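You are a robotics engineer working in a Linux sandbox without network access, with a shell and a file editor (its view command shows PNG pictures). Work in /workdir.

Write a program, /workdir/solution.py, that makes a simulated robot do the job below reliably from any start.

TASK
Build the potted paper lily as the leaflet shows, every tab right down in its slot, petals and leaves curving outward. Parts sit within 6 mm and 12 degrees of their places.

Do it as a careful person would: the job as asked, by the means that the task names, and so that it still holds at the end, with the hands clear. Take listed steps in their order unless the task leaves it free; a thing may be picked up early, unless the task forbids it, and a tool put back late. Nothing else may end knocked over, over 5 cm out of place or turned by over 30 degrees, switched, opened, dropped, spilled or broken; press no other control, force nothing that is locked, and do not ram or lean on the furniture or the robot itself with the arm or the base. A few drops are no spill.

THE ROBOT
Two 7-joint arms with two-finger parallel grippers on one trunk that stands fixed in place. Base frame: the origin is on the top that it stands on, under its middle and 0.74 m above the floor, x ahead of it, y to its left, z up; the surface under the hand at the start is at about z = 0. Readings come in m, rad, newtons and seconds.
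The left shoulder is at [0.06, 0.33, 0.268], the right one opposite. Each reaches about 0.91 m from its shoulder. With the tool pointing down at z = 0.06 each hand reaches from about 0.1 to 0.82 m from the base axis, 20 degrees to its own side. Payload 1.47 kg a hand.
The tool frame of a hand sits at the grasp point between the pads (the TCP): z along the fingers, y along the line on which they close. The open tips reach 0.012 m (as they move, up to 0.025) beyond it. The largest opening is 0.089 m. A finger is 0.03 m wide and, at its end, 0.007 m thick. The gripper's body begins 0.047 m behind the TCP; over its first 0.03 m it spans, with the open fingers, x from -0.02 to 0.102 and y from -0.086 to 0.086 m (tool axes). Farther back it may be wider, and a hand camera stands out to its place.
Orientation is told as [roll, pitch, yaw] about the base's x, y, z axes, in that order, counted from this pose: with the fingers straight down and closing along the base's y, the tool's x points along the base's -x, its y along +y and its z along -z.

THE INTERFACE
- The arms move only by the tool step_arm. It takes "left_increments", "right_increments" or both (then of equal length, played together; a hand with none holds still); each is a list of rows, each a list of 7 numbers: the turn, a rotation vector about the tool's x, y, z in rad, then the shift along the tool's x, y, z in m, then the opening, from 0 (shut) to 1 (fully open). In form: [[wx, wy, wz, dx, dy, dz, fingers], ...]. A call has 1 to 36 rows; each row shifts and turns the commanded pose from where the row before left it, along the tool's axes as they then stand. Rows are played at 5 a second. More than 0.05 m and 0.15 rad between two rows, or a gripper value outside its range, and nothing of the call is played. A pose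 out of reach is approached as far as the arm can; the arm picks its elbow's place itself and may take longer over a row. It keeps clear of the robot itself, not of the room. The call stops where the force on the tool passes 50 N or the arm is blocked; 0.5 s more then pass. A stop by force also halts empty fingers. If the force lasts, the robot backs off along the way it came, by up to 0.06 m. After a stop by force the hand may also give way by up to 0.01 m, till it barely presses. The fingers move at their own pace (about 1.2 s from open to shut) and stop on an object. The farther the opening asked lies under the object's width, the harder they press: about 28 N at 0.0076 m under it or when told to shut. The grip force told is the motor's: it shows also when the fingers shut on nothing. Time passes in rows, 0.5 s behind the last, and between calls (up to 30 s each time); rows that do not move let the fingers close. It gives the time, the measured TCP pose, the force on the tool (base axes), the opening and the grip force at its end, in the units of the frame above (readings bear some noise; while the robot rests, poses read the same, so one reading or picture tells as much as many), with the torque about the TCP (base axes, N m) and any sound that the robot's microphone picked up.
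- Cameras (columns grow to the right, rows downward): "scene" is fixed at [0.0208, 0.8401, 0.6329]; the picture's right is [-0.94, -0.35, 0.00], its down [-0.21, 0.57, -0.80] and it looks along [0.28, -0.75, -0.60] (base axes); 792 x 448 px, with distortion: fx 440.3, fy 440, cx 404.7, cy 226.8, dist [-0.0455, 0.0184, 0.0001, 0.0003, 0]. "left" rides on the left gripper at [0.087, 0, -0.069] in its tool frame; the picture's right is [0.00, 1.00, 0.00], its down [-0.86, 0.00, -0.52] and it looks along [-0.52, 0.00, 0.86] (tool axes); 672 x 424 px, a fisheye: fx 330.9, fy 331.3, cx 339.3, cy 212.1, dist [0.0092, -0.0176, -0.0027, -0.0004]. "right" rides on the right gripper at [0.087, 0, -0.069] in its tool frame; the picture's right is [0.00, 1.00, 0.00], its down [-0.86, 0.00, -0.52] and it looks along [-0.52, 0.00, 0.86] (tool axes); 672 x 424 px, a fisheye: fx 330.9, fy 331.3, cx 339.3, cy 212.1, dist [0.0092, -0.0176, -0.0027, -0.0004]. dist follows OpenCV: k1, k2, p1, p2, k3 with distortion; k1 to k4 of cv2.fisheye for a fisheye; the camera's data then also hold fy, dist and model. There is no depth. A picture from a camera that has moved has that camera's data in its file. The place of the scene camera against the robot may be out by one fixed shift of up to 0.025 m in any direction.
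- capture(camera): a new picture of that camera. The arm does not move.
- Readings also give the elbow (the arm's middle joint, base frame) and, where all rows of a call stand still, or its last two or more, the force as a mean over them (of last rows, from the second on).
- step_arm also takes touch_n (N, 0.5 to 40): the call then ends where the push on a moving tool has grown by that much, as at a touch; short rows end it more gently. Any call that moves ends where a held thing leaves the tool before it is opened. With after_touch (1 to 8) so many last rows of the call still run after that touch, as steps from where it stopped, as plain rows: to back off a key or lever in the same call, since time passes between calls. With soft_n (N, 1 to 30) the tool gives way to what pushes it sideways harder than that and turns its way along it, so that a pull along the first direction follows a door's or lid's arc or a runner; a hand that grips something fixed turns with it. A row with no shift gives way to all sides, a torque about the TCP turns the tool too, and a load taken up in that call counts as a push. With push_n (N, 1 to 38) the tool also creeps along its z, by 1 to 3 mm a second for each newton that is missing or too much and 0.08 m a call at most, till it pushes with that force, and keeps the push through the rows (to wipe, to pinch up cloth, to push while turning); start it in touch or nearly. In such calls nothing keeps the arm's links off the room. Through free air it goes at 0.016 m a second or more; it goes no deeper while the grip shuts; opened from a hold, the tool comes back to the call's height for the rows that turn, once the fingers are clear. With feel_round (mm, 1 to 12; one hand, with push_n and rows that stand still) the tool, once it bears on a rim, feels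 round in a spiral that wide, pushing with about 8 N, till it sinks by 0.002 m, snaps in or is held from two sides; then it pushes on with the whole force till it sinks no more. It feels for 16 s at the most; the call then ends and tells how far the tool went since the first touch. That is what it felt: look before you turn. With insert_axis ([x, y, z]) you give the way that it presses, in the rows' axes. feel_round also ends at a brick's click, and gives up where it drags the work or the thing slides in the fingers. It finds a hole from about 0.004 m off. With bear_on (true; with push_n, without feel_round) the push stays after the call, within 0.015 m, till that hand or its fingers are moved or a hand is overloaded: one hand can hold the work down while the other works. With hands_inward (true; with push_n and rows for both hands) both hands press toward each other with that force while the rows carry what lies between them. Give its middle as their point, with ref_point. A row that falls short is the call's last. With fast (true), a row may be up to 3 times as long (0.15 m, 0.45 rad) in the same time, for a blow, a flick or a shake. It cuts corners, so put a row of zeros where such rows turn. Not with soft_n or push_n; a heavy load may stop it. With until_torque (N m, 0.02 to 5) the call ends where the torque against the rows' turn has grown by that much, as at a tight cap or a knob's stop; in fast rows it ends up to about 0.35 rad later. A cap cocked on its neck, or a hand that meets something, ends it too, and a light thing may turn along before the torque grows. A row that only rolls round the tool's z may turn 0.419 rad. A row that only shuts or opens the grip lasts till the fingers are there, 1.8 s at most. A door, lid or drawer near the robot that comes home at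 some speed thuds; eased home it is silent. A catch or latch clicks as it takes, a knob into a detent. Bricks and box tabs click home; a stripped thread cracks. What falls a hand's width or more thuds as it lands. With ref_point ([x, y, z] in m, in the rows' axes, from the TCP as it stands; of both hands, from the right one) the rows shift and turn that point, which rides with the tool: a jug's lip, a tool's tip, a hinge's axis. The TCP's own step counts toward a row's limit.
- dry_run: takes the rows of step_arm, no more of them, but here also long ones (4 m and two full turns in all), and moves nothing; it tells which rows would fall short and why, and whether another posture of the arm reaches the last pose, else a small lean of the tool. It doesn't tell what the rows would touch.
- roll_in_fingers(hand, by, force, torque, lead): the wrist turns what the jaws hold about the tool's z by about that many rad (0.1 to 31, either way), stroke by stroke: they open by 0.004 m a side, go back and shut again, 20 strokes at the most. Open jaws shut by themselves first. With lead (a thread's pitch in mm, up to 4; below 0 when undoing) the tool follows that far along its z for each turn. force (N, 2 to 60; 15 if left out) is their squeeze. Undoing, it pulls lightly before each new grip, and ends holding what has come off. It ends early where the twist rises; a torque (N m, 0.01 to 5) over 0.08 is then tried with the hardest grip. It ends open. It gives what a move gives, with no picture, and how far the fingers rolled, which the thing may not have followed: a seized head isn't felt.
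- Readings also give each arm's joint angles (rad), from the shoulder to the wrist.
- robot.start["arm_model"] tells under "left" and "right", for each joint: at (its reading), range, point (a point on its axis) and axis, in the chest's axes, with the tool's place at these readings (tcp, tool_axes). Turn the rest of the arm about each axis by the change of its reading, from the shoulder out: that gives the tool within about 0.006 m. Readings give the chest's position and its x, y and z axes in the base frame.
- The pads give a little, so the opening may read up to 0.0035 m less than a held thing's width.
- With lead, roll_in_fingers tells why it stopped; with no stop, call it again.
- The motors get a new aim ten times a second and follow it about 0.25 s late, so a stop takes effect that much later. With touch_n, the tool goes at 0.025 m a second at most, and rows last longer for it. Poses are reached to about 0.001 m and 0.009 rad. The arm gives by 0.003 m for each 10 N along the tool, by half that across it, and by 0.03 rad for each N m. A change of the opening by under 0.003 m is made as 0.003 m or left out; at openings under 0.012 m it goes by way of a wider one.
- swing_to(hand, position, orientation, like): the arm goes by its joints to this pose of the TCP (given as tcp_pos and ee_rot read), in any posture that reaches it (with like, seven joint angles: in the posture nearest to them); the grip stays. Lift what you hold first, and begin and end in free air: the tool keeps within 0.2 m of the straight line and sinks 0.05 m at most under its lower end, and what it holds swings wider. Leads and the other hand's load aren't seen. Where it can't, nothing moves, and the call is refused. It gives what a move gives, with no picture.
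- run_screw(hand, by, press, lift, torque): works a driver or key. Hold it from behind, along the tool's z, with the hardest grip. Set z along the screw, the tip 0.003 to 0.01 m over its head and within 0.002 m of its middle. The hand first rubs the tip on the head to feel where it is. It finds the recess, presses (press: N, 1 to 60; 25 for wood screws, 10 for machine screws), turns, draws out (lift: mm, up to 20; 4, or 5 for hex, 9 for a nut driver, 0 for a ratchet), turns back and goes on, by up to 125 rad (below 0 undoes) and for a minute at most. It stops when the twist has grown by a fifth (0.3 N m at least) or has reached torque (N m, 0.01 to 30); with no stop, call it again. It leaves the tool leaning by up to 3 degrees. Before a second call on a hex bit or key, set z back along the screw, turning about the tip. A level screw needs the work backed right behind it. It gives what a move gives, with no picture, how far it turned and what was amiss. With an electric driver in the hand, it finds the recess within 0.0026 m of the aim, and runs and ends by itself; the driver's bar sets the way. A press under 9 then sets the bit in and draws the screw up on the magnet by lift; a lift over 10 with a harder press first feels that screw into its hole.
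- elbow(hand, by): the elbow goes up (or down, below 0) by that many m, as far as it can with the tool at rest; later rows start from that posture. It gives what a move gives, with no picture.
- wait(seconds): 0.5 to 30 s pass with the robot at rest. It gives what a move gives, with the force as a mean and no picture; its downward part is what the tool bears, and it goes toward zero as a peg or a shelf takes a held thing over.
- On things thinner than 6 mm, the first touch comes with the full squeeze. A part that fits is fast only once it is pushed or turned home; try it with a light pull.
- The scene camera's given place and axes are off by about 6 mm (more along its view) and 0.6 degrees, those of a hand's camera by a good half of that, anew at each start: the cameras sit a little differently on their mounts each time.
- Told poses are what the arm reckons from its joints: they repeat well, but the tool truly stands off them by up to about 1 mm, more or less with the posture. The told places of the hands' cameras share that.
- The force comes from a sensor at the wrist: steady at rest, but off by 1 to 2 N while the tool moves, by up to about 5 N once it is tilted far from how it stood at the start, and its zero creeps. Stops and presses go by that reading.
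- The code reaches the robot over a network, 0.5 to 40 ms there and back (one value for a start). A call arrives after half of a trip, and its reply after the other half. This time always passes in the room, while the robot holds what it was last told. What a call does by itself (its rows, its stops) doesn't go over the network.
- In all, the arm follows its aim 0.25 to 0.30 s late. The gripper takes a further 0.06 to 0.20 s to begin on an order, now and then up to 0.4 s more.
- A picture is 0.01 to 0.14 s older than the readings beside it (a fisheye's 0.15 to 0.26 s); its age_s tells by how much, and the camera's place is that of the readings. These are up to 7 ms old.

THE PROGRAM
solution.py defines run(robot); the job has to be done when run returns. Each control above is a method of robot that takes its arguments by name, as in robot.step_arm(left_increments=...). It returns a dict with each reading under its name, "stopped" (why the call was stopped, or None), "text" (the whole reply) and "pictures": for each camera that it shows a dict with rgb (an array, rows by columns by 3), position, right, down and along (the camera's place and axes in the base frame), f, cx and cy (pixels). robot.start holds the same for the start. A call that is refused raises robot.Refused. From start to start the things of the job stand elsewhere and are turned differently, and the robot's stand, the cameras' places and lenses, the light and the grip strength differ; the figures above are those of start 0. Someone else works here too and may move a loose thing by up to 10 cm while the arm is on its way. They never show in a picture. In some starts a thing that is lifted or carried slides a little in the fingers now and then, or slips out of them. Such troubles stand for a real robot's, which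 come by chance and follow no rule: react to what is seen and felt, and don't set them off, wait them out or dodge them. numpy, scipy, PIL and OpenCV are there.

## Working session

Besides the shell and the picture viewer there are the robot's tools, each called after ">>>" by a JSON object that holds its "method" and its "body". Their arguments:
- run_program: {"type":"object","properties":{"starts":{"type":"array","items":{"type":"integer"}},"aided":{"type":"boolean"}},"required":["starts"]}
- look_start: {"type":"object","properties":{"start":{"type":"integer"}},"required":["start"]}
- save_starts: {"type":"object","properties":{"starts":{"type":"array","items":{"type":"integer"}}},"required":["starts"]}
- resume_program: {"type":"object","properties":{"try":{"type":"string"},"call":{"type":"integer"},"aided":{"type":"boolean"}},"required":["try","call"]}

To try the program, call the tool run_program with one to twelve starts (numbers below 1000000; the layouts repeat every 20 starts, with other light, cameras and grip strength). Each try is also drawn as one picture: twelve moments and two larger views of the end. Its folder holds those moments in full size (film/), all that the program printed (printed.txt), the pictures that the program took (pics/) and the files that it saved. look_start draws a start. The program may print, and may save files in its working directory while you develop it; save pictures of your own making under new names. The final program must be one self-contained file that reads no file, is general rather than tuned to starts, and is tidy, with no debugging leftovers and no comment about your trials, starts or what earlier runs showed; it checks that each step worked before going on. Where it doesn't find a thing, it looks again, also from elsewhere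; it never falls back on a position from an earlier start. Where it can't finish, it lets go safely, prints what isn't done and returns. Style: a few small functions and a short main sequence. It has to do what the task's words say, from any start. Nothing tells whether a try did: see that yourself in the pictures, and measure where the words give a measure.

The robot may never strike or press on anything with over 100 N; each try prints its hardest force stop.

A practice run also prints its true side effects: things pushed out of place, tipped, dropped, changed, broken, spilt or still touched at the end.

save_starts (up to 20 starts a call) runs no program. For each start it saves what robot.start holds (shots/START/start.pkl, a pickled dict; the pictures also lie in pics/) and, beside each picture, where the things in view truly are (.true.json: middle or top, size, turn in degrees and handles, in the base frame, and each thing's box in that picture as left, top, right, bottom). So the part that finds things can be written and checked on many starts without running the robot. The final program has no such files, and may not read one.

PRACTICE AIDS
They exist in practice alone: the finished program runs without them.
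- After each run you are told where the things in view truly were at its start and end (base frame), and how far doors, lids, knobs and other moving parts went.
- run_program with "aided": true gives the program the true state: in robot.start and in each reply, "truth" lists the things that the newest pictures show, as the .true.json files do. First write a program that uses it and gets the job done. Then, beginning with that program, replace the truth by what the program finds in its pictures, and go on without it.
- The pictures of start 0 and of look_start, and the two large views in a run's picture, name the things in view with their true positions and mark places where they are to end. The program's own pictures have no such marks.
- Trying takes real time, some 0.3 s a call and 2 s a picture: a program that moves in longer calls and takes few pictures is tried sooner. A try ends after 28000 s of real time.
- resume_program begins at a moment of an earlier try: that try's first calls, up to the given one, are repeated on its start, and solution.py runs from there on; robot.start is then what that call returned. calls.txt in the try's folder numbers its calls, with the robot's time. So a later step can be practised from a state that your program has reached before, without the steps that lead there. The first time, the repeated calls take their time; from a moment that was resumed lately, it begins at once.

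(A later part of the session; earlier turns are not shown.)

```bash
cd /workdir && cat src/30_arm.py src/40_motion.py
```

```text
# ---------------------------------------------------------------- the robot's body

def beads(a, b, count, radius):
    return np.c_[np.linspace(a, b, count), np.full(count, radius)]


@functools.cache
def hand_spheres(width):
    """Spheres (x, y, z, radius) that cover a gripper and its camera, in the tool frame."""
    y, z = width / 2, finger_tip(width)
    finger = [beads((-0.0115, y + 0.0035, z - back), (0.0115, y + 0.0035, z - back), 5, 0.0036)
              for back in (0.0035, 0.009, 0.015)]
    finger += [beads((-0.015, y + side, z), (0.015, y + side, z), 3, 0) for side in (0, 0.007)]
    finger += [beads((-0.010, y + 0.006, z - back), (0.010, y + 0.006, z - back), 3, 0.006)
               for back in (0.023, 0.033)]
    finger += [beads((x, y + 0.011, z - 0.046), (x, y + 0.030, z - 0.063), 3, 0.009) for x in (-0.008, 0.008)]
    finger += [beads((0, y + 0.032, z - 0.065), (0, 0.04, -0.091), 4, 0.013)]
    finger = np.vstack(finger)
    body = [beads((0, -0.034, -0.068), (0, 0.034, -0.068), 5, 0.023),
            beads((0, -0.022, -0.092), (0, 0.022, -0.092), 3, 0.032),
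            beads((0, 0, -0.12), (0, 0, -0.18), 3, 0.046),
            beads((-0.032, 0, -0.09), (-0.035, 0, -0.115), 2, 0.023),
            beads((0.04, 0, -0.115), (0.075, 0, -0.093), 3, 0.013),
            beads((0.092, 0, -0.078), (0.092, 0, -0.078), 1, 0.022)]
    return np.vstack([finger, finger * [1, -1, 1, 1]] + body)


def carried(frames, spheres):
    """The points or spheres as each of these frames carries them."""
    centres = spheres[:, :3] @ frames[..., :3, :3].swapaxes(-1, -2) + frames[..., None, :3, 3]
    return np.concatenate([centres, np.broadcast_to(spheres, centres.shape[:-1] + spheres.shape[1:])[..., 3:]], -1)


def sphere_gap(many, others):
    """For each set of spheres, its least distance to the others."""
    flat = many.reshape(-1, 4)
    gaps = (cdist(flat[:, :3], others[:, :3]) - others[:, 3]).min(1) - flat[:, 3]
    return gaps.reshape(many.shape[:-1]).min(-1)


POLE = np.vstack([beads((0, 0, 0.02), (0, 0, 0.07), 2, 0.05), beads((0.03, 0, 0.1), (-0.1, 0, 0.1), 5, 0.04),
                  beads((-0.03, 0, 0.12), (-0.17, 0, 0.75), 16, 0.045), [(-0.15, 0, 0.85, 0.09)]])


class Chain:
    """The kinematics of one arm; postures come in arrays of shape (n, 7)."""

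    def __init__(self, start, hand):
        model = start["arm_model"][hand]
        chest = pose(start["chest position"], np.array(start["chest axes"]).T)
        self.zero = np.array(model["at"])
        self.low, self.high = np.array(model["range"]).T
        self.points = apply(chest, model["point"])
        self.axes = unit(np.array(model["axis"]) @ chest[:3, :3].T)
        tool_axes = Rotation.from_matrix(np.array(model["tool_axes"]).T).as_matrix()
        self.tool = chest @ pose(model["tcp"], tool_axes)
        p, a = self.points, self.axes
        self.column = np.vstack([[*p[0, :2], 0, 0.068], beads(p[0] * [1, 1, 0.12], p[0] * [1, 1, 0.75], 8, 0.053)])
        bend = p[4] - a[4] * ((p[4] - p[3]) @ a[4] - 0.04)
        upper = [beads(p[1] - 0.05 * a[1], p[1] + 0.05 * a[1], 3, 0.056), beads(p[1], p[2], 6, 0.058)[1:]]
        fore = [beads(p[3] - 0.05 * a[3], p[3] + 0.05 * a[3], 3, 0.052), beads(bend, p[4], 6, 0.054)[:-1]]
        wrist = [beads(p[5] - 0.045 * a[5], p[5] + 0.045 * a[5], 3, 0.046),
                 beads(*apply(self.tool, [(0, 0, -0.21), (0, 0, -0.26)]), 2, 0.044)]
        self.links = {1: np.vstack(upper), 3: np.vstack(fore), 5: np.vstack(wrist)}

    def motions(self, q):
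        """How each link has moved from where the model tells it."""
        spins = Rotation.from_rotvec(((q - self.zero)[..., None] * self.axes).reshape(-1, 3)).as_matrix()
        steps = np.tile(np.eye(4), (len(q), 7, 1, 1))
        steps[..., :3, :3] = spins.reshape(-1, 7, 3, 3)
        steps[..., :3, 3] = self.points - (steps[..., :3, :3] @ self.points[..., None])[..., 0]
        for joint in range(1, 7):
            steps[:, joint] = steps[:, joint - 1] @ steps[:, joint]
        return steps

    def tool_pose(self, q):
        return self.motions(np.atleast_2d(q))[:, 6] @ self.tool

    def spheres(self, q):
        motions = self.motions(q)
        return np.concatenate([carried(motions[:, joint], spheres) for joint, spheres in self.links.items()], 1)

    def strain(self, q):
        """How awkward postures are (a leaning elbow, a flipped wrist, joints near their ends), and the slope of that."""
        over = q - np.clip(q, self.low + 2 * SPARE, self.high - 2 * SPARE)
        weights = np.array([0.15, 0.15, 0.5, 0, 0.05, 0, 0])
        folded = 5 * np.maximum(q[..., 3] - 2.5, 0) ** 2 + 3 * ramp(q[..., 5], 0.5, 0.1)
        return (weights * q ** 2 + 12 * over ** 2).sum(-1) + folded, weights * q + 12 * over

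    def solve(self, targets, q, relax=0.25, rounds=45):
        """Postures, sought from q on, that put the tool at the targets, and which of them do."""
        q = np.array(q, float)
        for count in range(rounds):
            motions = self.motions(q)
            tool = motions[:, 6] @ self.tool
            miss = np.c_[targets[:, :3, 3] - tool[:, :3, 3],
                         0.3 * Rotation.from_matrix(targets[:, :3, :3] @ tool[:, :3, :3].swapaxes(1, 2)).as_rotvec()]
            axes = (motions[..., :3, :3] @ self.axes[..., None])[..., 0]
            points = (motions[..., :3, :3] @ self.points[..., None])[..., 0] + motions[..., :3, 3]
            slopes = np.concatenate([np.cross(axes, tool[:, None, :3, 3] - points), 0.3 * axes], 2)
            ease = -np.clip(relax * self.strain(q)[1], -0.2, 0.2) * (count < rounds - 6)
            wanted = miss - np.einsum("nji,nj->ni", slopes, ease)
            damping = (0.05 * (miss ** 2).sum(1) + 1e-5)[:, None, None] * np.eye(6)
            step = ease + (slopes @ np.linalg.solve(slopes.swapaxes(1, 2) @ slopes + damping, wanted[..., None]))[..., 0]
            q += step / np.maximum(1, np.abs(step).max(1, keepdims=True) / 0.6)
            q = (q + np.pi) % (2 * np.pi) - np.pi
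        return q, np.linalg.norm(miss, axis=1) < 0.3 * MM


# ---------------------------------------------------------------- moving among things

def box(centre, half):
    return shift(*centre), np.array(half)


BOARD = [box((0.045, 0, 0), (0.15, 0.37, 0.008)),
         *(box((-0.055, y, 0), (0.015, 0.095, 0.024)) for y in (0.23, -0.23)),
         *(box((0.095, y, 0), (0.02, 0.02, 0.024)) for y in (0.17, -0.15))]
OUT_OF_BOUNDS = [(shift(0.222, -0.02) @ turn("y", 24) @ shift(0.15, 0, 0.145), np.array([0.15, 0.3, 0.15])),
                 box((0.92, 0, 0), (0.5, 2, 2)), box((0, -1.22, 0), (2, 0.5, 2))]
POT = Shape([rod((9, 56, 56, 71), (42, 53, 56, 56), ORANGE, sides=24), rod((71, 95, 104, 121), (8, 8, 26, 26), GREEN)])


@dataclass(eq=False)
class Part:
    kind: Kind
    frame: np.ndarray
    seat: Seat = None

    @property
    def middle(self):
        return apply(self.frame, self.kind.shape.middle)


class Room:
    """What is known of the table: the board, the pot, the parts, and the space to stay out of.

    While the parts are not known, all that is lower than the floor is taken to be in the way.
    """

    def __init__(self):
        self.board = self.pot = None
        self.parts = []
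        self.floor = 0.1

    def distance(self, points, ignore=None):
        """How far points are from everything but one part."""
        flat = x, y, z = np.vstack([*points.reshape(-1, 3).T])
        if self.board is None:
            return np.min([z - 0.16, np.maximum(z - 0.27, 0.52 - x), 0.68 - x, 0.55 + y], 0).reshape(points.shape[:-1])
        boxes = [(inv(self.board @ frame), half) for frame, half in BOARD + OUT_OF_BOUNDS]
        beyond = [np.abs(into[:3, :3] @ flat + into[:3, 3:]) - half[:, None] for into, half in boxes]
        radial = np.hypot(x - self.pot[0, 3], y - self.pot[1, 3])
        beyond += [np.array([radial - radius, np.abs(z - height) - half])
                   for radius, height, half in ((0.056, 0, 0.071), (0.009, 0.09, 0.02), (0.026, 0.108, 0.013))]
        gaps = np.min([z - self.floor, *(np.linalg.norm(np.maximum(b, 0), axis=0) + np.minimum(b.max(0), 0)
                                         for b in beyond)], 0)
        for part in self.parts:
            near = np.linalg.norm(flat - part.middle[:, None], axis=0) < np.minimum(gaps, 0.09) + 0.065
            if part is not ignore and near.any():
                gaps[near] = np.minimum(gaps[near], part.kind.shape.tree.query(apply(inv(part.frame), flat.T[near]))[0])
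        return gaps.reshape(points.shape[:-1])

    def clearance(self, spheres, ignore=None):
        return (self.distance(spheres[..., :3], ignore) - spheres[..., 3]).min(-1)


REACH = np.array([0.5, 0.5, 0.35, 0.4, 0.25, 0.3, 0.12])
SPARE = np.array([0.3, 0.2, 0.3, 0.1, 0.3, 0.2, 0.3])


@dataclass
class Plan:
    """The posture from which an arm follows one of the lines offered to it."""
    cost: float
    index: int
    posture: np.ndarray
    line: np.ndarray


class Arm:
    """One arm with its gripper, its camera and the part that it holds."""

    def __init__(self, robot, readings, room, hand):
        self.robot, self.readings, self.room, self.hand = robot, readings, room, hand
        self.chain = Chain(robot.start, hand)
        self.side = 1 if hand == "left" else -1
        self.aim, self.opening, self.rest = self.tool, self.width, self.posture
        self.mount, self.refused = np.eye(4), np.zeros((0, 7))
        self.other = self.load = self.hold = self.grip = None

    def read(self, name):
        return np.array(self.readings[f"{self.hand}_{name}"])

    @property
    def width(self):
        return float(self.read("width"))

    @property
    def posture(self):
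        return self.read("joint angles")

    @property
    def tool(self):
        return pose(self.read("tcp_pos"), Rotation.from_euler("xyz", self.read("ee_rot")).as_matrix()) @ DOWN

    def call(self, control, **arguments):
        try:
            reply = getattr(self.robot, control)(**arguments)
        except self.robot.Refused as refusal:
            raise Refusal(f"{control} was refused: {refusal}") from refusal
        self.readings.update(reply)
        if self.load:
            self.load.frame = self.tool @ self.hold
        if reply.get("stopped"):
            self.aim = self.tool
            raise Setback(f"the {self.hand} arm {reply['stopped']}")
        return reply

    def hand_shape(self, width=None, kind=None, hold=None):
        """Spheres over the hand and over a part in it, in the tool frame; by default as they are now."""
        if width is None:
            width = max(self.opening, self.width)
            kind, hold = self.load and self.load.kind, self.hold
        cloud = apply(hold, kind.shape.cloud[::5]) if kind else np.zeros((0, 3))
        return np.vstack([hand_spheres(width), np.c_[cloud, np.full(len(cloud), MM)]])

    def body(self, posture, hand=None):
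        posture = posture[None]
        hand = carried(self.chain.tool_pose(posture), self.hand_shape() if hand is None else hand)
        return np.vstack([self.chain.column, self.chain.spheres(posture)[0], hand[0]])

    def clearance(self, postures, hand, beside, ignore=None):
        """The least gaps in each posture: to the room, and to the robot's body with the spheres beside it."""
        links, hand = self.chain.spheres(postures), carried(self.chain.tool_pose(postures), hand)
        outer = np.concatenate([links[:, 8:], hand], 1)
        folds = [np.linalg.norm(a[:, :, None, :3] - b[:, None, :, :3], axis=-1) - a[:, :, None, 3] - b[:, None, :, 3]
                 for a, b in ((outer[:, 8:], links[:, :8]), (hand[:, -1:], links[:, 8:16]))]
        to_room = np.minimum(self.room.clearance(hand, ignore), self.room.clearance(links) - 0.012)
        to_body = np.min([sphere_gap(outer, np.vstack([POLE, beside, self.chain.column])),
                          sphere_gap(links[:, :8], np.vstack([POLE, beside])), *(fold.min((1, 2)) for fold in folds)], 0)
        return np.c_[to_room, to_body]

    def seeds(self, targets, count):
        """Postures from which to seek each target: the present one and others at random."""
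        way = targets[:, :2, 3] - 0.2 * targets[:, :2, 2] - self.chain.points[0, :2]
        seeds = rng.normal((0, -0.2, 0, 1.8, 0, 1.1, 0), (0.3, 0.3, 0.4, 0.4, 1.2, 0.4, 1.7), (len(targets), count, 7))
        seeds[:, 1::4, 3:6] += (0.9, np.pi, -1.6)
        seeds[..., 0] -= np.arctan2(way[:, 1], way[:, 0])[:, None]
        seeds[:, 0] = self.posture
        return seeds.reshape(-1, 7)

    def plan(self, lines, hand=None, costs=0.0, ignore=None, beside=None, margin=MM):
        """The best way to follow one of these lines of tool poses, or None. Hands may differ from line to line."""
        lines = np.array(lines).reshape(len(lines), -1, 4, 4)
        hand = self.hand_shape() if hand is None else np.array(hand)
        hands = np.broadcast_to(hand, (len(lines), *hand.shape[-2:]))
        beside = self.other.body(self.other.rest, hand_spheres(0.06)) if beside is None else beside
        spheres = np.array([carried(*pair) for pair in zip(lines, hands)])
        gaps = self.room.clearance(spheres, ignore)
        costs = costs + 0.003 / np.maximum(gaps.min(1), 1e-4)
        fit = np.flatnonzero((gaps.min(1) > margin) & (gaps[:, 0] > 5 * MM))
        fit = fit[np.argsort(costs[fit])]
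        best = None
        for batch in np.array_split(fit, range(40, len(fit), 40))[:6] if len(fit) else []:
            if best and best.cost < costs[batch[0]] + 2.5:
                break
            count = max(8, 60 // len(batch))
            chosen = np.repeat(batch, count)
            q, good = self.chain.solve(lines[chosen, 0], self.seeds(lines[batch, 0], count))
            track = [q]
            for step in range(1, lines.shape[1]):
                q, reached = self.chain.solve(lines[chosen, step], q, 0, 6)
                good &= reached & (np.abs(q - track[-1]).max(1) < 0.5)
                track.append(q)
            track = np.stack(track, 1)
            good &= (np.minimum(track - self.chain.low, self.chain.high - track) > SPARE).all((1, 2))
            total = costs[chosen] + self.chain.strain(track)[0].max(1) + 0.03 * ((track[:, 0] - self.posture) ** 2).sum(1)
            total += 8 * (cdist(track[:, 0], self.refused) < 0.5).sum(1)
            for k in np.flatnonzero(good)[np.argsort(total[good])][:60]:
                if best and best.cost < total[k]:
                    break
                gaps = self.clearance(track[k], hands[chosen[k]], beside, ignore).min(0)
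                cost = total[k] + 6 * ramp(gaps[1], 0.03, 0)
                if (gaps > (margin, 3 * MM)).all() and (best is None or cost < best.cost):
                    best = Plan(cost, chosen[k], track[k, 0], lines[chosen[k]])
        return best

    def stray(self, posture):
        """A posture near this one, likely with the tool higher up, or one on the way to the arm's rest."""
        if rng.random() < 0.35:
            posture = posture + rng.random() * (self.rest - posture) + rng.normal(0, 0.3, 7)
        else:
            tool, size = self.chain.tool_pose(posture), rng.uniform(0.01, 0.1)
            target = shift(*rng.normal((0, 0, size), 0.7 * size)) @ tool @ shift(z=-0.4 * size)
            posture = self.chain.solve(target, posture[None], 0, 4)[0][0]
        return np.clip(posture, self.chain.low + 0.08, self.chain.high - 0.08)

    def route(self, goal, detour):
        """Postures by way of which the arm gets to the goal in straight moves of its joints."""
        hand, beside = self.hand_shape(), self.other.body(self.other.posture)
        ends = np.array([self.posture, goal])
        at_ends = self.clearance(ends, hand, beside, self.load)

        def advance(a, b):
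            """The last free posture on the way from a to b, or None. Near the ends, smaller gaps will do."""
            postures = np.linspace(a, b, int(np.linalg.norm((a - b) * REACH) / 0.012) + 3)[1:]
            wanted = (at_ends - 0.3 * np.abs(at_ends) - MM + 1.5 * margin * cdist(postures, ends)[..., None]).min(1)
            free = (self.clearance(postures, hand, beside, self.load) > np.minimum(wanted, (margin, 1.6 * margin))).all(1)
            return b if free.all() else postures[free.argmin() // 2] if free[:2].all() else None

        def grow(tree, target):
            """Extends the nearest path of a tree toward the target, and gives the new path or None."""
            path = min(tree, key=lambda path: np.linalg.norm((path[-1] - target) * REACH))
            reached = advance(path[-1], target)
            tree += [] if reached is None else [path + [reached]]
            return None if reached is None else tree[-1]

        for margin in (0.025, 0.014, 0.007):
            if not detour and advance(ends[0], goal) is goal:
                return [goal]
            trees = [[[end]] for end in ends]
            for count in range(150):
                tree, opposite = trees[count % 2], trees[1 - count % 2]
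                first = grow(tree, self.stray(tree[rng.integers(len(tree))][-1]))
                second = first and grow(opposite, first[-1])
                if second and second[-1] is first[-1]:
                    path = (first + second[-2::-1])[::-1 if count % 2 else 1]
                    way = [0]
                    while way[-1] < len(path) - 1:
                        way.append(next(k for k in range(len(path) - 1 - (len(way) == 1), way[-1], -1)
                                        if k == way[-1] + 1 or advance(path[way[-1]], path[k]) is path[k]))
                    return [path[k] for k in way[1:]]
        raise Setback(f"the {self.hand} arm finds no free way")

    def swing(self, goal, target=None):
        """Goes to a posture through free air, in hops so short that the robot takes the way that was checked."""
        for detour in range(4):
            with contextlib.suppress(Refusal):
                for via in self.route(goal, detour):
                    count = int(np.abs((via - self.posture) * (1, 1, 1, 1, 0.7, 0.7, 0.35)).max() / 0.9) + 1
                    for posture in np.linspace(self.posture, via, count + 1)[1:]:
                        self.hop(posture, target if np.allclose(posture, goal) else None)
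                return
        self.refused = np.vstack([self.refused, goal])
        raise Setback(f"the {self.hand} arm is refused every way")

    def hop(self, posture, target):
        target = self.chain.tool_pose(posture)[0] if target is None else target
        angles = Rotation.from_matrix((target @ inv(DOWN))[:3, :3]).as_euler("xyz")
        self.call("swing_to", hand=self.hand, position=target[:3, 3].tolist(), orientation=angles.tolist(),
                  like=posture.tolist())
        self.aim = target

    def go(self, plan):
        if plan is None:
            raise Setback(f"the {self.hand} arm cannot get there")
        self.swing(plan.posture, plan.line[0])

    def slide(self, target, pace=0.012, still=0, **guard):
        """Moves the tool in a straight line, by this much a row."""
        shifted, turned = target[:3, 3] - self.aim[:3, 3], untwist(inv(self.aim) @ target)[3:]
        count = int(np.clip(max(np.linalg.norm(shifted) / pace, np.linalg.norm(turned) / 0.08) + 1, 1, 32))
        axes = (self.aim @ twist(np.outer(np.arange(count) / count, np.r_[0, 0, 0, turned])))[:, :3, :3]
        rows = [[*turned / count, *shifted @ a / count] for a in axes] + [[0] * 6] * still
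        self.aim = target
        self.play(rows, **guard)

    def play(self, rows, **guard):
        rows = [[*map(float, row), float(min(1, self.opening / 0.089))] for row in rows]
        self.call("step_arm", **{f"{self.hand}_increments": rows}, **guard)

    def jaws(self, width):
        self.opening = width
        self.play([[0] * 6])

    def park(self):
        if np.abs(self.posture - self.rest).max() > 0.1:
            self.swing(self.rest)

    def snap(self):
        """A picture, with the robot's own body marked as hiding what lies behind it."""
        self.call("wait", seconds=0.5)
        view = View(self.call("capture", camera=self.hand)["pictures"][self.hand], self.mount)
        own = carried(self.tool, hand_spheres(self.width))[:-7]
        view.hide_spheres(np.vstack([own, self.chain.column, POLE[:10],
                                     self.other.body(self.other.posture, hand_spheres(self.other.width))]))
        return view


def sight(target, azimuth, elevation, distance, roll=0):
    """The tool pose from which the hand's camera looks at a point, the fingers above it if it is not rolled."""
    eye = shift(*target) @ turn("z", azimuth) @ turn("y", -elevation) @ shift(distance)
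    return eye @ turn("y", -90) @ turn("z", roll - 90) @ inv(CAMERA)
```

```bash
cd /workdir && cat src/20_vision.py src/50_survey.py
```

```text
# ---------------------------------------------------------------- pictures

def ramp(value, zero, one):
    return np.clip((value - zero) / (one - zero), 0, 1)


def colour_maps(image):
    """How surely each pixel shows a petal, green paper, the stamen, wood or the board's mat."""
    total = image.sum(2) + 4
    r, g, b = image.transpose(2, 0, 1) / total
    tests = [(ramp(r - b, 0.2, 0.4), ramp(r - g, 0.08, 0.18)),
             (ramp(g - b, 0.25, 0.4), ramp(g - r, 0.08, 0.16)),
             (ramp(g - b, 0.1, 0.17), ramp(g - r, -0.04, 0), ramp(r - b, 0.04, 0.12), ramp(g - r, 0.17, 0.11)),
             (ramp(r - g, 0, 0.025), ramp(r - b, 0.05, 0.1), ramp(r - b, 0.45, 0.35), ramp(g, 0.4, 0.38)),
             (ramp(g - r, 0.05, 0.11), ramp(g - b, 0.33, 0.25), ramp(g - b, 0.02, 0.05))]
    return np.array([np.min(test, 0) * ramp(total, 15, 35) for test in tests])


def sample(image, pixels):
    pixels = pixels.astype(np.float32)
    return cv2.remap(image, pixels[..., 0], pixels[..., 1], cv2.INTER_LINEAR, borderMode=cv2.BORDER_REPLICATE)


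class View:
    """A fisheye picture with its camera, its colour maps and the pixels hidden by things already known."""

    def __init__(self, picture, mount):
        axes = Rotation.from_matrix(np.array([picture["right"], picture["down"], picture["along"]]).T)
        self.told = pose(picture["position"], axes.as_matrix())
        self.frame = self.told @ mount
        self.focal = np.array([picture["f"], picture["fy"]])
        self.centre = np.array([picture["cx"], picture["cy"]])
        self.lens = np.r_[picture["dist"][::-1], 1]
        self.image = cv2.GaussianBlur(picture["rgb"].astype(np.float32), (0, 0), 0.6)
        self.size = np.array(self.image.shape[1::-1])
        self.maps = colour_maps(self.image)
        self.hidden = np.zeros(self.image.shape[:2], bool)

    @property
    def eye(self):
        return self.frame[:3, 3]

    def project(self, points):
        local = (points - self.eye) @ self.frame[:3, :3]
        aside = np.hypot(local[..., 0], local[..., 1]) + 1e-12
        angle = np.arctan2(aside, local[..., 2])
        bent = np.minimum(angle, 1.3)
        return local[..., :2] * (angle * np.polyval(self.lens, bent ** 2) / aside)[..., None] * self.focal + self.centre

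    def rays(self, pixels):
        flat = (pixels - self.centre) / self.focal
        angle = radius = np.linalg.norm(flat, axis=-1, keepdims=True) + 1e-12
        for _ in range(5):
            angle = radius / np.polyval(self.lens, np.minimum(angle, 1.3) ** 2)
        return np.concatenate([flat * np.sin(angle) / radius, np.cos(angle)], -1) @ self.frame[:3, :3].T

    def at_height(self, pixels, z):
        rays = self.rays(pixels)
        return self.eye + rays * ((z - self.eye[2]) / np.minimum(rays[..., 2:], -0.01))

    def within(self, pixels, border=3):
        return ((pixels > border) & (pixels < self.size - 1 - border)).all(-1)

    def shows(self, point):
        pixel = self.project(point)
        return self.within(pixel, 15) and not self.hidden[int(pixel[1]), int(pixel[0])]

    def silhouette(self, shape, frame, scale=1):
        pixels = self.project(apply(frame, shape.vertices))
        mask = np.zeros(self.size[::-1] * scale, np.uint8)
        corners = pixels[shape.faces]
        a, b = corners[:, 1] - corners[:, 0], corners[:, 2] - corners[:, 0]
        facing = shape.faces[a[:, 0] * b[:, 1] - a[:, 1] * b[:, 0] > 1e-9]
        triangles = np.round(((pixels[facing] + 0.5) * scale - 0.5) * 16).astype(np.int32)
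        for triangle, colour in zip(triangles, shape.colours[facing[:, 0]].tolist()):
            cv2.fillConvexPoly(mask, triangle, 1 + colour, 8, 4)
        return mask, pixels, facing

    def outline(self, shape, frame):
        """Points on a shape's outline (in its own frame), their pixels, outward normals and colours."""
        mask, pixels, facing = self.silhouette(shape, frame, 3)
        edges = np.vstack([facing[:, [0, 1]], facing[:, [1, 2]], facing[:, [2, 0]]])
        edges = edges[~np.isin(edges @ (len(pixels), 1), edges @ (1, len(pixels)))]
        lengths = np.linalg.norm(pixels[edges[:, 1]] - pixels[edges[:, 0]], axis=1)
        marks = np.arange(1, lengths.sum(), max(2.5, lengths.sum() / 700))
        which = np.searchsorted(np.cumsum(lengths), marks)
        share = ((np.cumsum(lengths)[which] - marks) / lengths[which])[:, None]
        a, b = edges[which].T
        points = shape.vertices[a] * share + shape.vertices[b] * (1 - share)
        spots, normals = self.project(apply(frame, points)), unit(pixels[b] - pixels[a])[:, ::-1] * (1, -1)
        free = self.within(spots, 5)
        for out in (0.8, 2):
            column, row = np.clip(np.round((spots + normals * out) * 3 + 1), 0, self.size * 3 - 1).astype(int).T
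            free &= (mask[row, column] == 0) | (mask[row, column] > 1) & (shape.colours[a] == ORANGE)
        return points[free], spots[free], normals[free], shape.colours[a[free]]

    def edges(self, spots, normals, colours, reach):
        """How far out along each normal that colour ends, and whether such an edge was found."""
        steps = np.arange(-reach - 3, reach + 3.1, 0.5)
        track = spots[:, None] + normals[:, None] * steps[:, None]
        inside = np.choose(colours[:, None], [sample(layer, track) for layer in self.maps[:3]])
        shades = sample(self.image, track)
        contrast = np.linalg.norm(shades[:, 8:-4] - shades[:, 4:-8], axis=2)
        drop = np.maximum(inside[:, 1:-11], inside[:, 4:-8]) - inside[:, 12:]
        peaks = (contrast[:, 1:-1] >= np.maximum(contrast[:, :-2], contrast[:, 2:])) & (drop[:, 1:-1] > 0.4)
        merit = peaks * contrast[:, 1:-1] * np.exp(-(steps[7:-7] / reach) ** 2)
        rows, best = np.arange(len(spots)), merit.argmax(1)
        before, at, after = (contrast[rows, best + k] for k in range(3))
        return steps[7 + best] + 0.25 * (before - after) / np.minimum(before - 2 * at + after, -1e-6), merit.any(1)

    def hide(self, mask):
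        self.hidden |= mask > 0

    def hide_spheres(self, spheres):
        mask = np.zeros(self.hidden.shape, np.uint8)
        radii = self.focal[0] * spheres[:, 3] / np.linalg.norm(spheres[:, :3] - self.eye, axis=1)
        for pixel, radius in zip(self.project(spheres[:, :3]), radii):
            cv2.circle(mask, np.round(pixel).astype(int), int(1.15 * radius + 2), 1, -1)
        self.hide(mask & (self.maps[:3].max(0) < 0.3))

    def hide_shape(self, shape, frame):
        self.hide(cv2.dilate(self.silhouette(shape, frame)[0], np.ones((5, 5), np.uint8)))


def refine(shape, frame, views, reaches=(8, 6, 4, 3, 2, 2)):
    """The pose near this one in which a shape's outline fits the pictures, and the share that fits in each."""
    pivot, moved = shift(*shape.middle), np.zeros(6)
    stiffness = np.diag(np.repeat([200.0, 10.0], 3) ** 2)
    for reach in reaches:
        rows, shares = [np.zeros((0, 8))], np.full(len(views), np.nan)
        for index, view in enumerate(views):
            points, spots, normals, colours = view.outline(shape, frame)
            if len(points) < 15:
                continue
            miss, found = view.edges(spots, normals, colours, reach + 0.5)
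            shown = found | (sample(view.hidden.astype(np.float32), spots[None])[0] == 0) & (points[:, 2] > 0)
            if shown.sum() >= 15:
                shares[index] = (found & (np.abs(miss) < 1.3)).sum() / shown.sum()
            nudged = [view.project(apply(frame @ pivot @ nudge @ inv(pivot), points)) for nudge in twist(np.eye(6) * 1e-5)]
            slopes = ((np.array(nudged) - spots) * normals).sum(2).T / 1e-5
            rows.append(np.c_[slopes, miss, np.where(points[:, 2] < 8 * MM, 3, 1)][found])
        rows, step = np.vstack(rows), np.zeros(6)
        slopes, misses, weights = rows[:, :6], rows[:, 6], rows[:, 7]
        for _ in range(4):
            weighted = slopes.T * weights / (1 + ((misses - slopes @ step) / (0.3 * reach)) ** 2)
            step = np.linalg.solve(weighted @ slopes + stiffness, weighted @ misses - stiffness @ moved)
        frame, moved = frame @ pivot @ twist(step) @ inv(pivot), moved + step
    return frame, shares


def cover(shape, frames, views, layers):
    """For each pose, how much more of the shape falls on its own colours than beside them."""
    total = np.zeros(len(frames))
    dots = (shape.dots - shape.middle) @ frames[:, :3, :3].swapaxes(1, 2) + frames[:, None, :3, 3]
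    for view, layer in zip(views, layers):
        toward = np.einsum("nab,na->nb", frames[:, :3, :3], unit(view.eye - frames[:, :3, 3]))
        column, row = np.clip(view.project(dots) + 0.5, 0, view.size - 1).astype(int).transpose(2, 0, 1)
        total += (np.maximum(toward @ shape.normals.T, 0.05) * layer[shape.dot_colours, row, column]).sum(1)
    return total


def evidence(view, spread):
    """Maps that are positive on each colour, negative beside it and zero where nothing is seen."""
    layers = [cv2.GaussianBlur(cv2.dilate(layer * ~view.hidden, np.ones((spread, spread))), (0, 0), spread / 2)
              for layer in view.maps[:3]]
    return (np.array(layers) - 0.45) * np.pad(~view.hidden[1:-1, 1:-1], 1)


def recognise(shape, views, place, like=None):
    """Seeks the pose of a shape near a place, in any attitude or in one like the given; gives what refine gives."""
    spins = Rotation.random(2500, random_state=rng).as_rotvec() if like is None else rng.normal(0, 0.25, (2500, 3))
    frames = shift(*place) @ twist(np.c_[rng.normal(0, 4 * MM, (2500, 3)), spins])
    frames = frames[:, None] if like is None else frames[:, None] @ pose(axes=like[:3, :3])
    for keep, size, spread in zip((60, 50, 40, 30, 20, 12, 8), (1, 0.8, 0.6, 0.45, 0.3, 0.2, 0.12), (7, 5, 5, 3, 3, 3, 1)):
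        scores = cover(shape, frames.reshape(-1, 4, 4), views, [evidence(view, spread) for view in views])
        scores = scores.reshape(frames.shape[:2])
        best = np.argsort(-scores.max(1))[:keep]
        leaders = frames[best, scores.argmax(1)[best]]
        noise = rng.normal(0, size, (900 // keep, 6)) * np.repeat([6 * MM, 0.2], 3)
        frames = leaders[:, None] @ twist(np.vstack([np.zeros(6), noise]))
    distinct = [a for count, a in enumerate(leaders) if all(gap(a, b)[1] > 25 for b in leaders[:count])]
    fits = [refine(shape, frame @ shift(*-shape.middle), views) for frame in distinct[:4]]
    return max(fits, key=lambda fit: np.nansum(fit[1]))


def clusters(views, colour, points):
    """Places, the likeliest first, at which all the views that see them show this colour."""
    votes = []
    for view in views:
        pixels = view.project(points)
        column, row = np.clip(pixels + 0.5, 0, view.size - 1).astype(int).T
        layer = cv2.dilate(view.maps[colour] * ~view.hidden, np.ones((5, 5)))
        votes.append(np.where(view.within(pixels) & ~view.hidden[row, column], np.sign(layer[row, column] - 0.6), 0))
    ayes, noes = (np.array(votes) > 0).sum(0), (np.array(votes) < 0).sum(0)
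    points = points[ayes >= 2 + 2 * noes]
    while len(points) > 5:
        tree = cKDTree(points)
        densest = points[tree.query_ball_point(points, 0.025, return_length=True).argmax()]
        near = np.linalg.norm(points - densest, axis=1) < 0.045
        if near.sum() < 6:
            break
        yield points[near].mean(0)
        points = points[~near]


def plan_view(view, frame, half, pitch):
    """The picture as it lies on the xy plane of a frame: its green channel, and how surely that is green paper."""
    x, y = np.meshgrid(*(np.arange(-round(h / pitch), round(h / pitch) + 1) * pitch for h in half))
    pixels = view.project(apply(frame, np.stack([x, y, 0 * x], -1)))
    return sample(view.image[..., 1], pixels), sample(view.maps[GREEN], pixels) * view.within(pixels)


def pattern(holes, half, pitch):
    """How these holes look from above: light, with the holes dark."""
    x, y = np.meshgrid(*(np.arange(-round(h / pitch), round(h / pitch) + 1) * pitch for h in half))
    points, light = np.stack([x, y, 0 * x], -1), np.ones(x.shape)
    for frame, is_round in holes:
        local = np.abs(apply(inv(frame), points)[..., :2])
        outside = np.linalg.norm(local, axis=-1) - 3.1 * MM if is_round else (local - (2.1 * MM, 5.1 * MM)).max(-1)
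        light = np.minimum(light, ramp(outside, -0.7 * MM, 0.7 * MM))
    return light.astype(np.float32)


def spot_hole(view, frame, is_round, reach):
    """Where the hole expected at this pose truly is, or None if it is not seen there."""
    pitch, half = 0.1 * MM, np.array([4.6, 4.6] if is_round else [3.6, 6.6]) * MM
    if not view.within(view.project(frame[:3, 3]), 12):
        return None
    shades = plan_view(view, frame, half + reach, pitch)[0]
    match = cv2.matchTemplate(shades, pattern([(np.eye(4), is_round)], half, pitch), cv2.TM_CCOEFF_NORMED)
    _, score, _, best = cv2.minMaxLoc(match)
    offset = (np.array(best) - (np.array(match.shape[::-1]) - 1) / 2) * pitch
    return apply(frame, np.r_[offset, 0]) if score > 0.8 and np.abs(offset).max() < reach - pitch else None


def spot_head(view, centre, half):
    """The pose of the pot as its head shows it, but for sixths of a turn; None if the head is not seen."""
    pitch, found = 0.8 * MM, []
    shades, green = plan_view(view, shift(*centre, HEAD_HEIGHT), half, pitch)
    green = cv2.blur(green, (41, 41))[25:-25, 25:-25]
    for angle in range(0, 60, 5):
        holes = [(turn("z", angle) @ seat.frame, seat.kind is STAMEN) for seat in SEATS[1:]]
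        match = cv2.matchTemplate(shades, pattern(holes, (0.02, 0.02), pitch), cv2.TM_CCOEFF_NORMED) * (green > 0.6)
        _, score, _, best = cv2.minMaxLoc(match)
        offset = (np.array(best) - (np.array(match.shape[::-1]) - 1) / 2) * pitch
        found.append((score, shift(*(centre + offset)) @ turn("z", angle)))
    score, frame = max(found, key=lambda pair: pair[0])
    return frame if score > 0.55 else None
# ---------------------------------------------------------------- finding things

def look(arm, targets, azimuths, elevations, distance, rolls=(0, 60, -60, 120, -120, 180), beside=None):
    """A picture from the handiest of these viewpoints."""
    poses = [sight(*way, distance, roll) for *way, roll in itertools.product(targets, azimuths, elevations, rolls)]
    arm.go(arm.plan(poses, beside=beside, margin=0.015))
    return arm.snap()


def take_turn(arm):
    arm.other.park()
    return arm


def first_sight(arms):
    """The pot's pose but for sixths of a turn, and the view that showed it."""
    for x, y in ((0.28, 0.2), (0.33, 0.12), (0.25, 0.32), (0.3, 0.03)):
        for arm in arms:
            with contextlib.suppress(Setback):
                view = look(arm, [(x, arm.side * y, 0)], [180], [90], 0.46, (0, 180), arm.other.body(arm.other.posture))
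                head = spot_head(view, np.array([0.3, arm.side * y]), (0.22, 0.45))
                if head is not None:
                    return head, view
    raise Setback("the pot is not to be seen")


def fit_board(views, guess):
    """The board's pose, by its wooden racks and the rim of its mat."""
    square = np.stack(np.meshgrid(np.linspace(-1, 1, 5), np.linspace(-1, 1, 21), 1), -1).reshape(-1, 3)
    wood = np.vstack([apply(frame, square * half * (0.9, 0.95, 1)) for frame, half in BOARD[1:]])
    rim, (frame, half) = square[np.abs(square[:, :2]).max(1) == 1], BOARD[0]
    tests = [(wood, WOOD, 1), *((apply(frame, rim * (half + (out, out, 0))), MAT, -np.sign(out)) for out in (-0.006, 0.006))]
    for size in (0.05, 0.02, 0.006, 0.002):
        frames = guess @ twist(np.vstack([np.zeros(6), rng.normal(0, size, (400, 6)) * (1, 1, 0, 0, 0, 2)]))
        scores = 0
        for view, (points, colour, sign) in itertools.product(views, tests):
            pixels = view.project(carried(frames, points))
            scores += sign * (sample(cv2.GaussianBlur(view.maps[colour], (0, 0), 1 + 150 * size), pixels)
                              * view.within(pixels)).mean(1)
        guess = frames[scores.argmax()]
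    return guess


def calibrate(arm, views, pot):
    """Finds how the camera sits on its mount from views of the holes in the head; gives the pot's pose."""
    sightings = []
    for view in views:
        head = spot_head(view, pot[:2, 3], (0.04, 0.04))
        if head is not None:
            head = head @ turn("z", 60 * round(heading(inv(head) @ pot) / 60))
            holes = [(seat, spot_hole(view, head @ seat.frame, seat.kind is STAMEN, 2.5 * MM)) for seat in SEATS[1:]]
            sightings += [(view, seat.frame[:3, 3], view.project(hole)) for seat, hole in holes if hole is not None]
    if len({id(view) for view, _, _ in sightings}) < 3:
        raise Setback("the head of the pot is not seen well enough")

    def misses(x):
        for view in views:
            view.frame = view.told @ twist(x[:6])
        placed = pot @ twist([x[6], x[7], x[8], 0, 0, x[9]])
        return np.concatenate([view.project(apply(placed, point)) - pixel for view, point, pixel in sightings]
                              + [x / (0.004, 0.004, 0.004, 0.006, 0.006, 0.006, 1, 1, 0.0005, 10)])

    x = least_squares(misses, np.zeros(10), x_scale=MM).x
    misses(x)
    arm.mount = twist(x[:6])
    return pot @ twist([x[6], x[7], 0, 0, 0, x[9]])


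def face_soil_slot(pot, views):
    """The pot's pose, turned by that sixth which points its x at the slot in the soil."""
    turns = [pot @ turn("z", angle) for angle in range(0, 360, 60)]
    votes = [sum(spot_hole(view, frame @ SEATS[0].frame, False, 2.5 * MM) is not None for view in views) for frame in turns]
    if max(votes) == 0:
        raise Setback("the slot in the soil is not to be seen")
    return turns[np.argmax(votes)]


def overview(arm, room, x=0.0):
    """Pictures from high over this arm's half of the table."""
    views = []
    for offsets in ((0.42, 0.36, 0.3), (0.14, 0.18, 0.22)):
        for offset in offsets:
            with contextlib.suppress(Setback):
                target = (0.24 + x, room.board[1, 3] + arm.side * offset, 0)
                views.append(look(arm, [target], [180], [90], 0.42, (0, 180, 30, -30, 150, -150)))
                break
    return views


def find_rest(arm):
    """A posture in which the arm is as far out of the other's way as the room allows."""
    places = list(itertools.product((0.62, 0.54, 0.46, 0.38), range(90, 271, 45)))
    poses = [shift(0.24, arm.side * y, 0.38) @ turn("z", angle) @ DOWN for y, angle in places]
    plan = arm.plan(poses, costs=-20 * np.array(places)[:, 0], beside=arm.other.chain.column, margin=0.03)
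    return plan.posture if plan else arm.rest


def get_bearings(arms, room):
    """Finds the pot and the board, calibrates both cameras on the pot, and gives the views taken."""
    room.pot, view = first_sight(arms)
    room.board = fit_board([view], shift(*room.pot[:3, 3]))
    for arm in arms:
        arm.rest = find_rest(arm)
    views, pots = [], []
    for arm in arms:
        own, head = overview(take_turn(arm), room), room.pot[:3, 3] + (0, 0, HEAD_HEIGHT)
        for azimuth, distance in ((0, 0.15), (120, 0.2), (240, 0.15)):
            with contextlib.suppress(Setback):
                own.append(look(arm, [head], np.add(azimuth, (-25, 0, 25)), (55, 65), distance))
        pots.append(calibrate(arm, own, room.pot))
        views += own
    room.pot = face_soil_slot(pots[0] @ twist(untwist(inv(pots[0]) @ pots[1]) / 2), views)
    room.board = fit_board(views, room.board)
    return views


def hide_known(room, views, ignore=None):
    for view in views:
        view.hide_shape(POT, room.pot)
        for part in room.parts:
            if part is not ignore:
                view.hide_shape(part.kind.shape, part.frame)


def merit(shares):
    """How well a shape fits the better half of the views; others may show it hidden by things not yet known."""
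    shares = np.sort(shares[~np.isnan(shares)])
    return shares[len(shares) // 2:].mean() if len(shares) else 0


def best_fit(trials):
    """The pose from the first of these fits that is good, else from the best one; None if that is poor, too."""
    fits = []
    for trial in trials:
        frame, shares = trial()
        fits.append((merit(shares), frame))
        if merit(shares) > 0.78:
            break
    score, frame = max(fits, key=lambda fit: fit[0])
    return frame if score > 0.6 else None


def refit(room, part, views):
    """Sets a part's pose by pictures that should show it about where it is thought to be."""
    hide_known(room, views, part)
    shape = part.kind.shape
    frame = best_fit([lambda: refine(shape, part.frame, views), lambda: recognise(shape, views, part.middle, part.frame)])
    if frame is None:
        raise Setback(f"the {part.kind.name} is not where it should be")
    part.frame = frame


def find_parts(room, views):
    """Adds the parts that these views show and that are not yet known; gives places that deserve a closer look."""
    hide_known(room, views)
    grid = apply(room.board, np.mgrid[-0.37:0.22:0.008, -0.7:0.68:0.008, 0.006:0.2:0.008].reshape(3, -1).T)
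    grid = grid[(grid[:, 2] < 0.1) | (np.linalg.norm(grid[:, :2] - room.pot[:2, 3], axis=1) < 0.11)]
    unclear = []
    for kind in (STAMEN, SPRAY, PETAL):
        failed = [np.full(3, np.inf)]
        while len(failed) < 8 and sum(part.kind is kind for part in room.parts) < sum(s.kind is kind for s in SEATS):
            place = next((p for p in clusters(views, kind.colour, grid) if cdist([p], failed).min() > 0.02), None)
            if place is None:
                unclear += failed[1:]
                break
            showing = sorted((view for view in views if view.shows(place)), key=lambda v: np.linalg.norm(v.eye - place))
            frame = best_fit([functools.partial(recognise, kind.shape, showing[:4], place)] * 2)
            if frame is None:
                failed.append(place)
                continue
            room.parts.append(Part(kind, frame))
            for view in views:
                view.hide_shape(kind.shape, frame)
        else:
            unclear += failed[1:] * (len(failed) == 8)
    return unclear


def survey(arms, room, views=()):
    """Looks anew for the parts that are not in the pot, from ever more places while some are missing."""
    room.parts, room.floor = [part for part in room.parts if part.seat], 0.1
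    views = list(views) or [view for arm in arms for view in overview(take_turn(arm), room)]
    unclear = find_parts(room, views)
    for x in (-0.1, 0.1):
        if len(room.parts) == len(SEATS):
            break
        for arm in arms:
            views += overview(take_turn(arm), room, x)
            for place in [place for place in unclear if place[1] * arm.side > 0][:3]:
                with contextlib.suppress(Setback):
                    views.append(look(arm, [place], range(0, 360, 60), (60, 75), 0.27))
        unclear = find_parts(room, views)
    room.floor = 0
```

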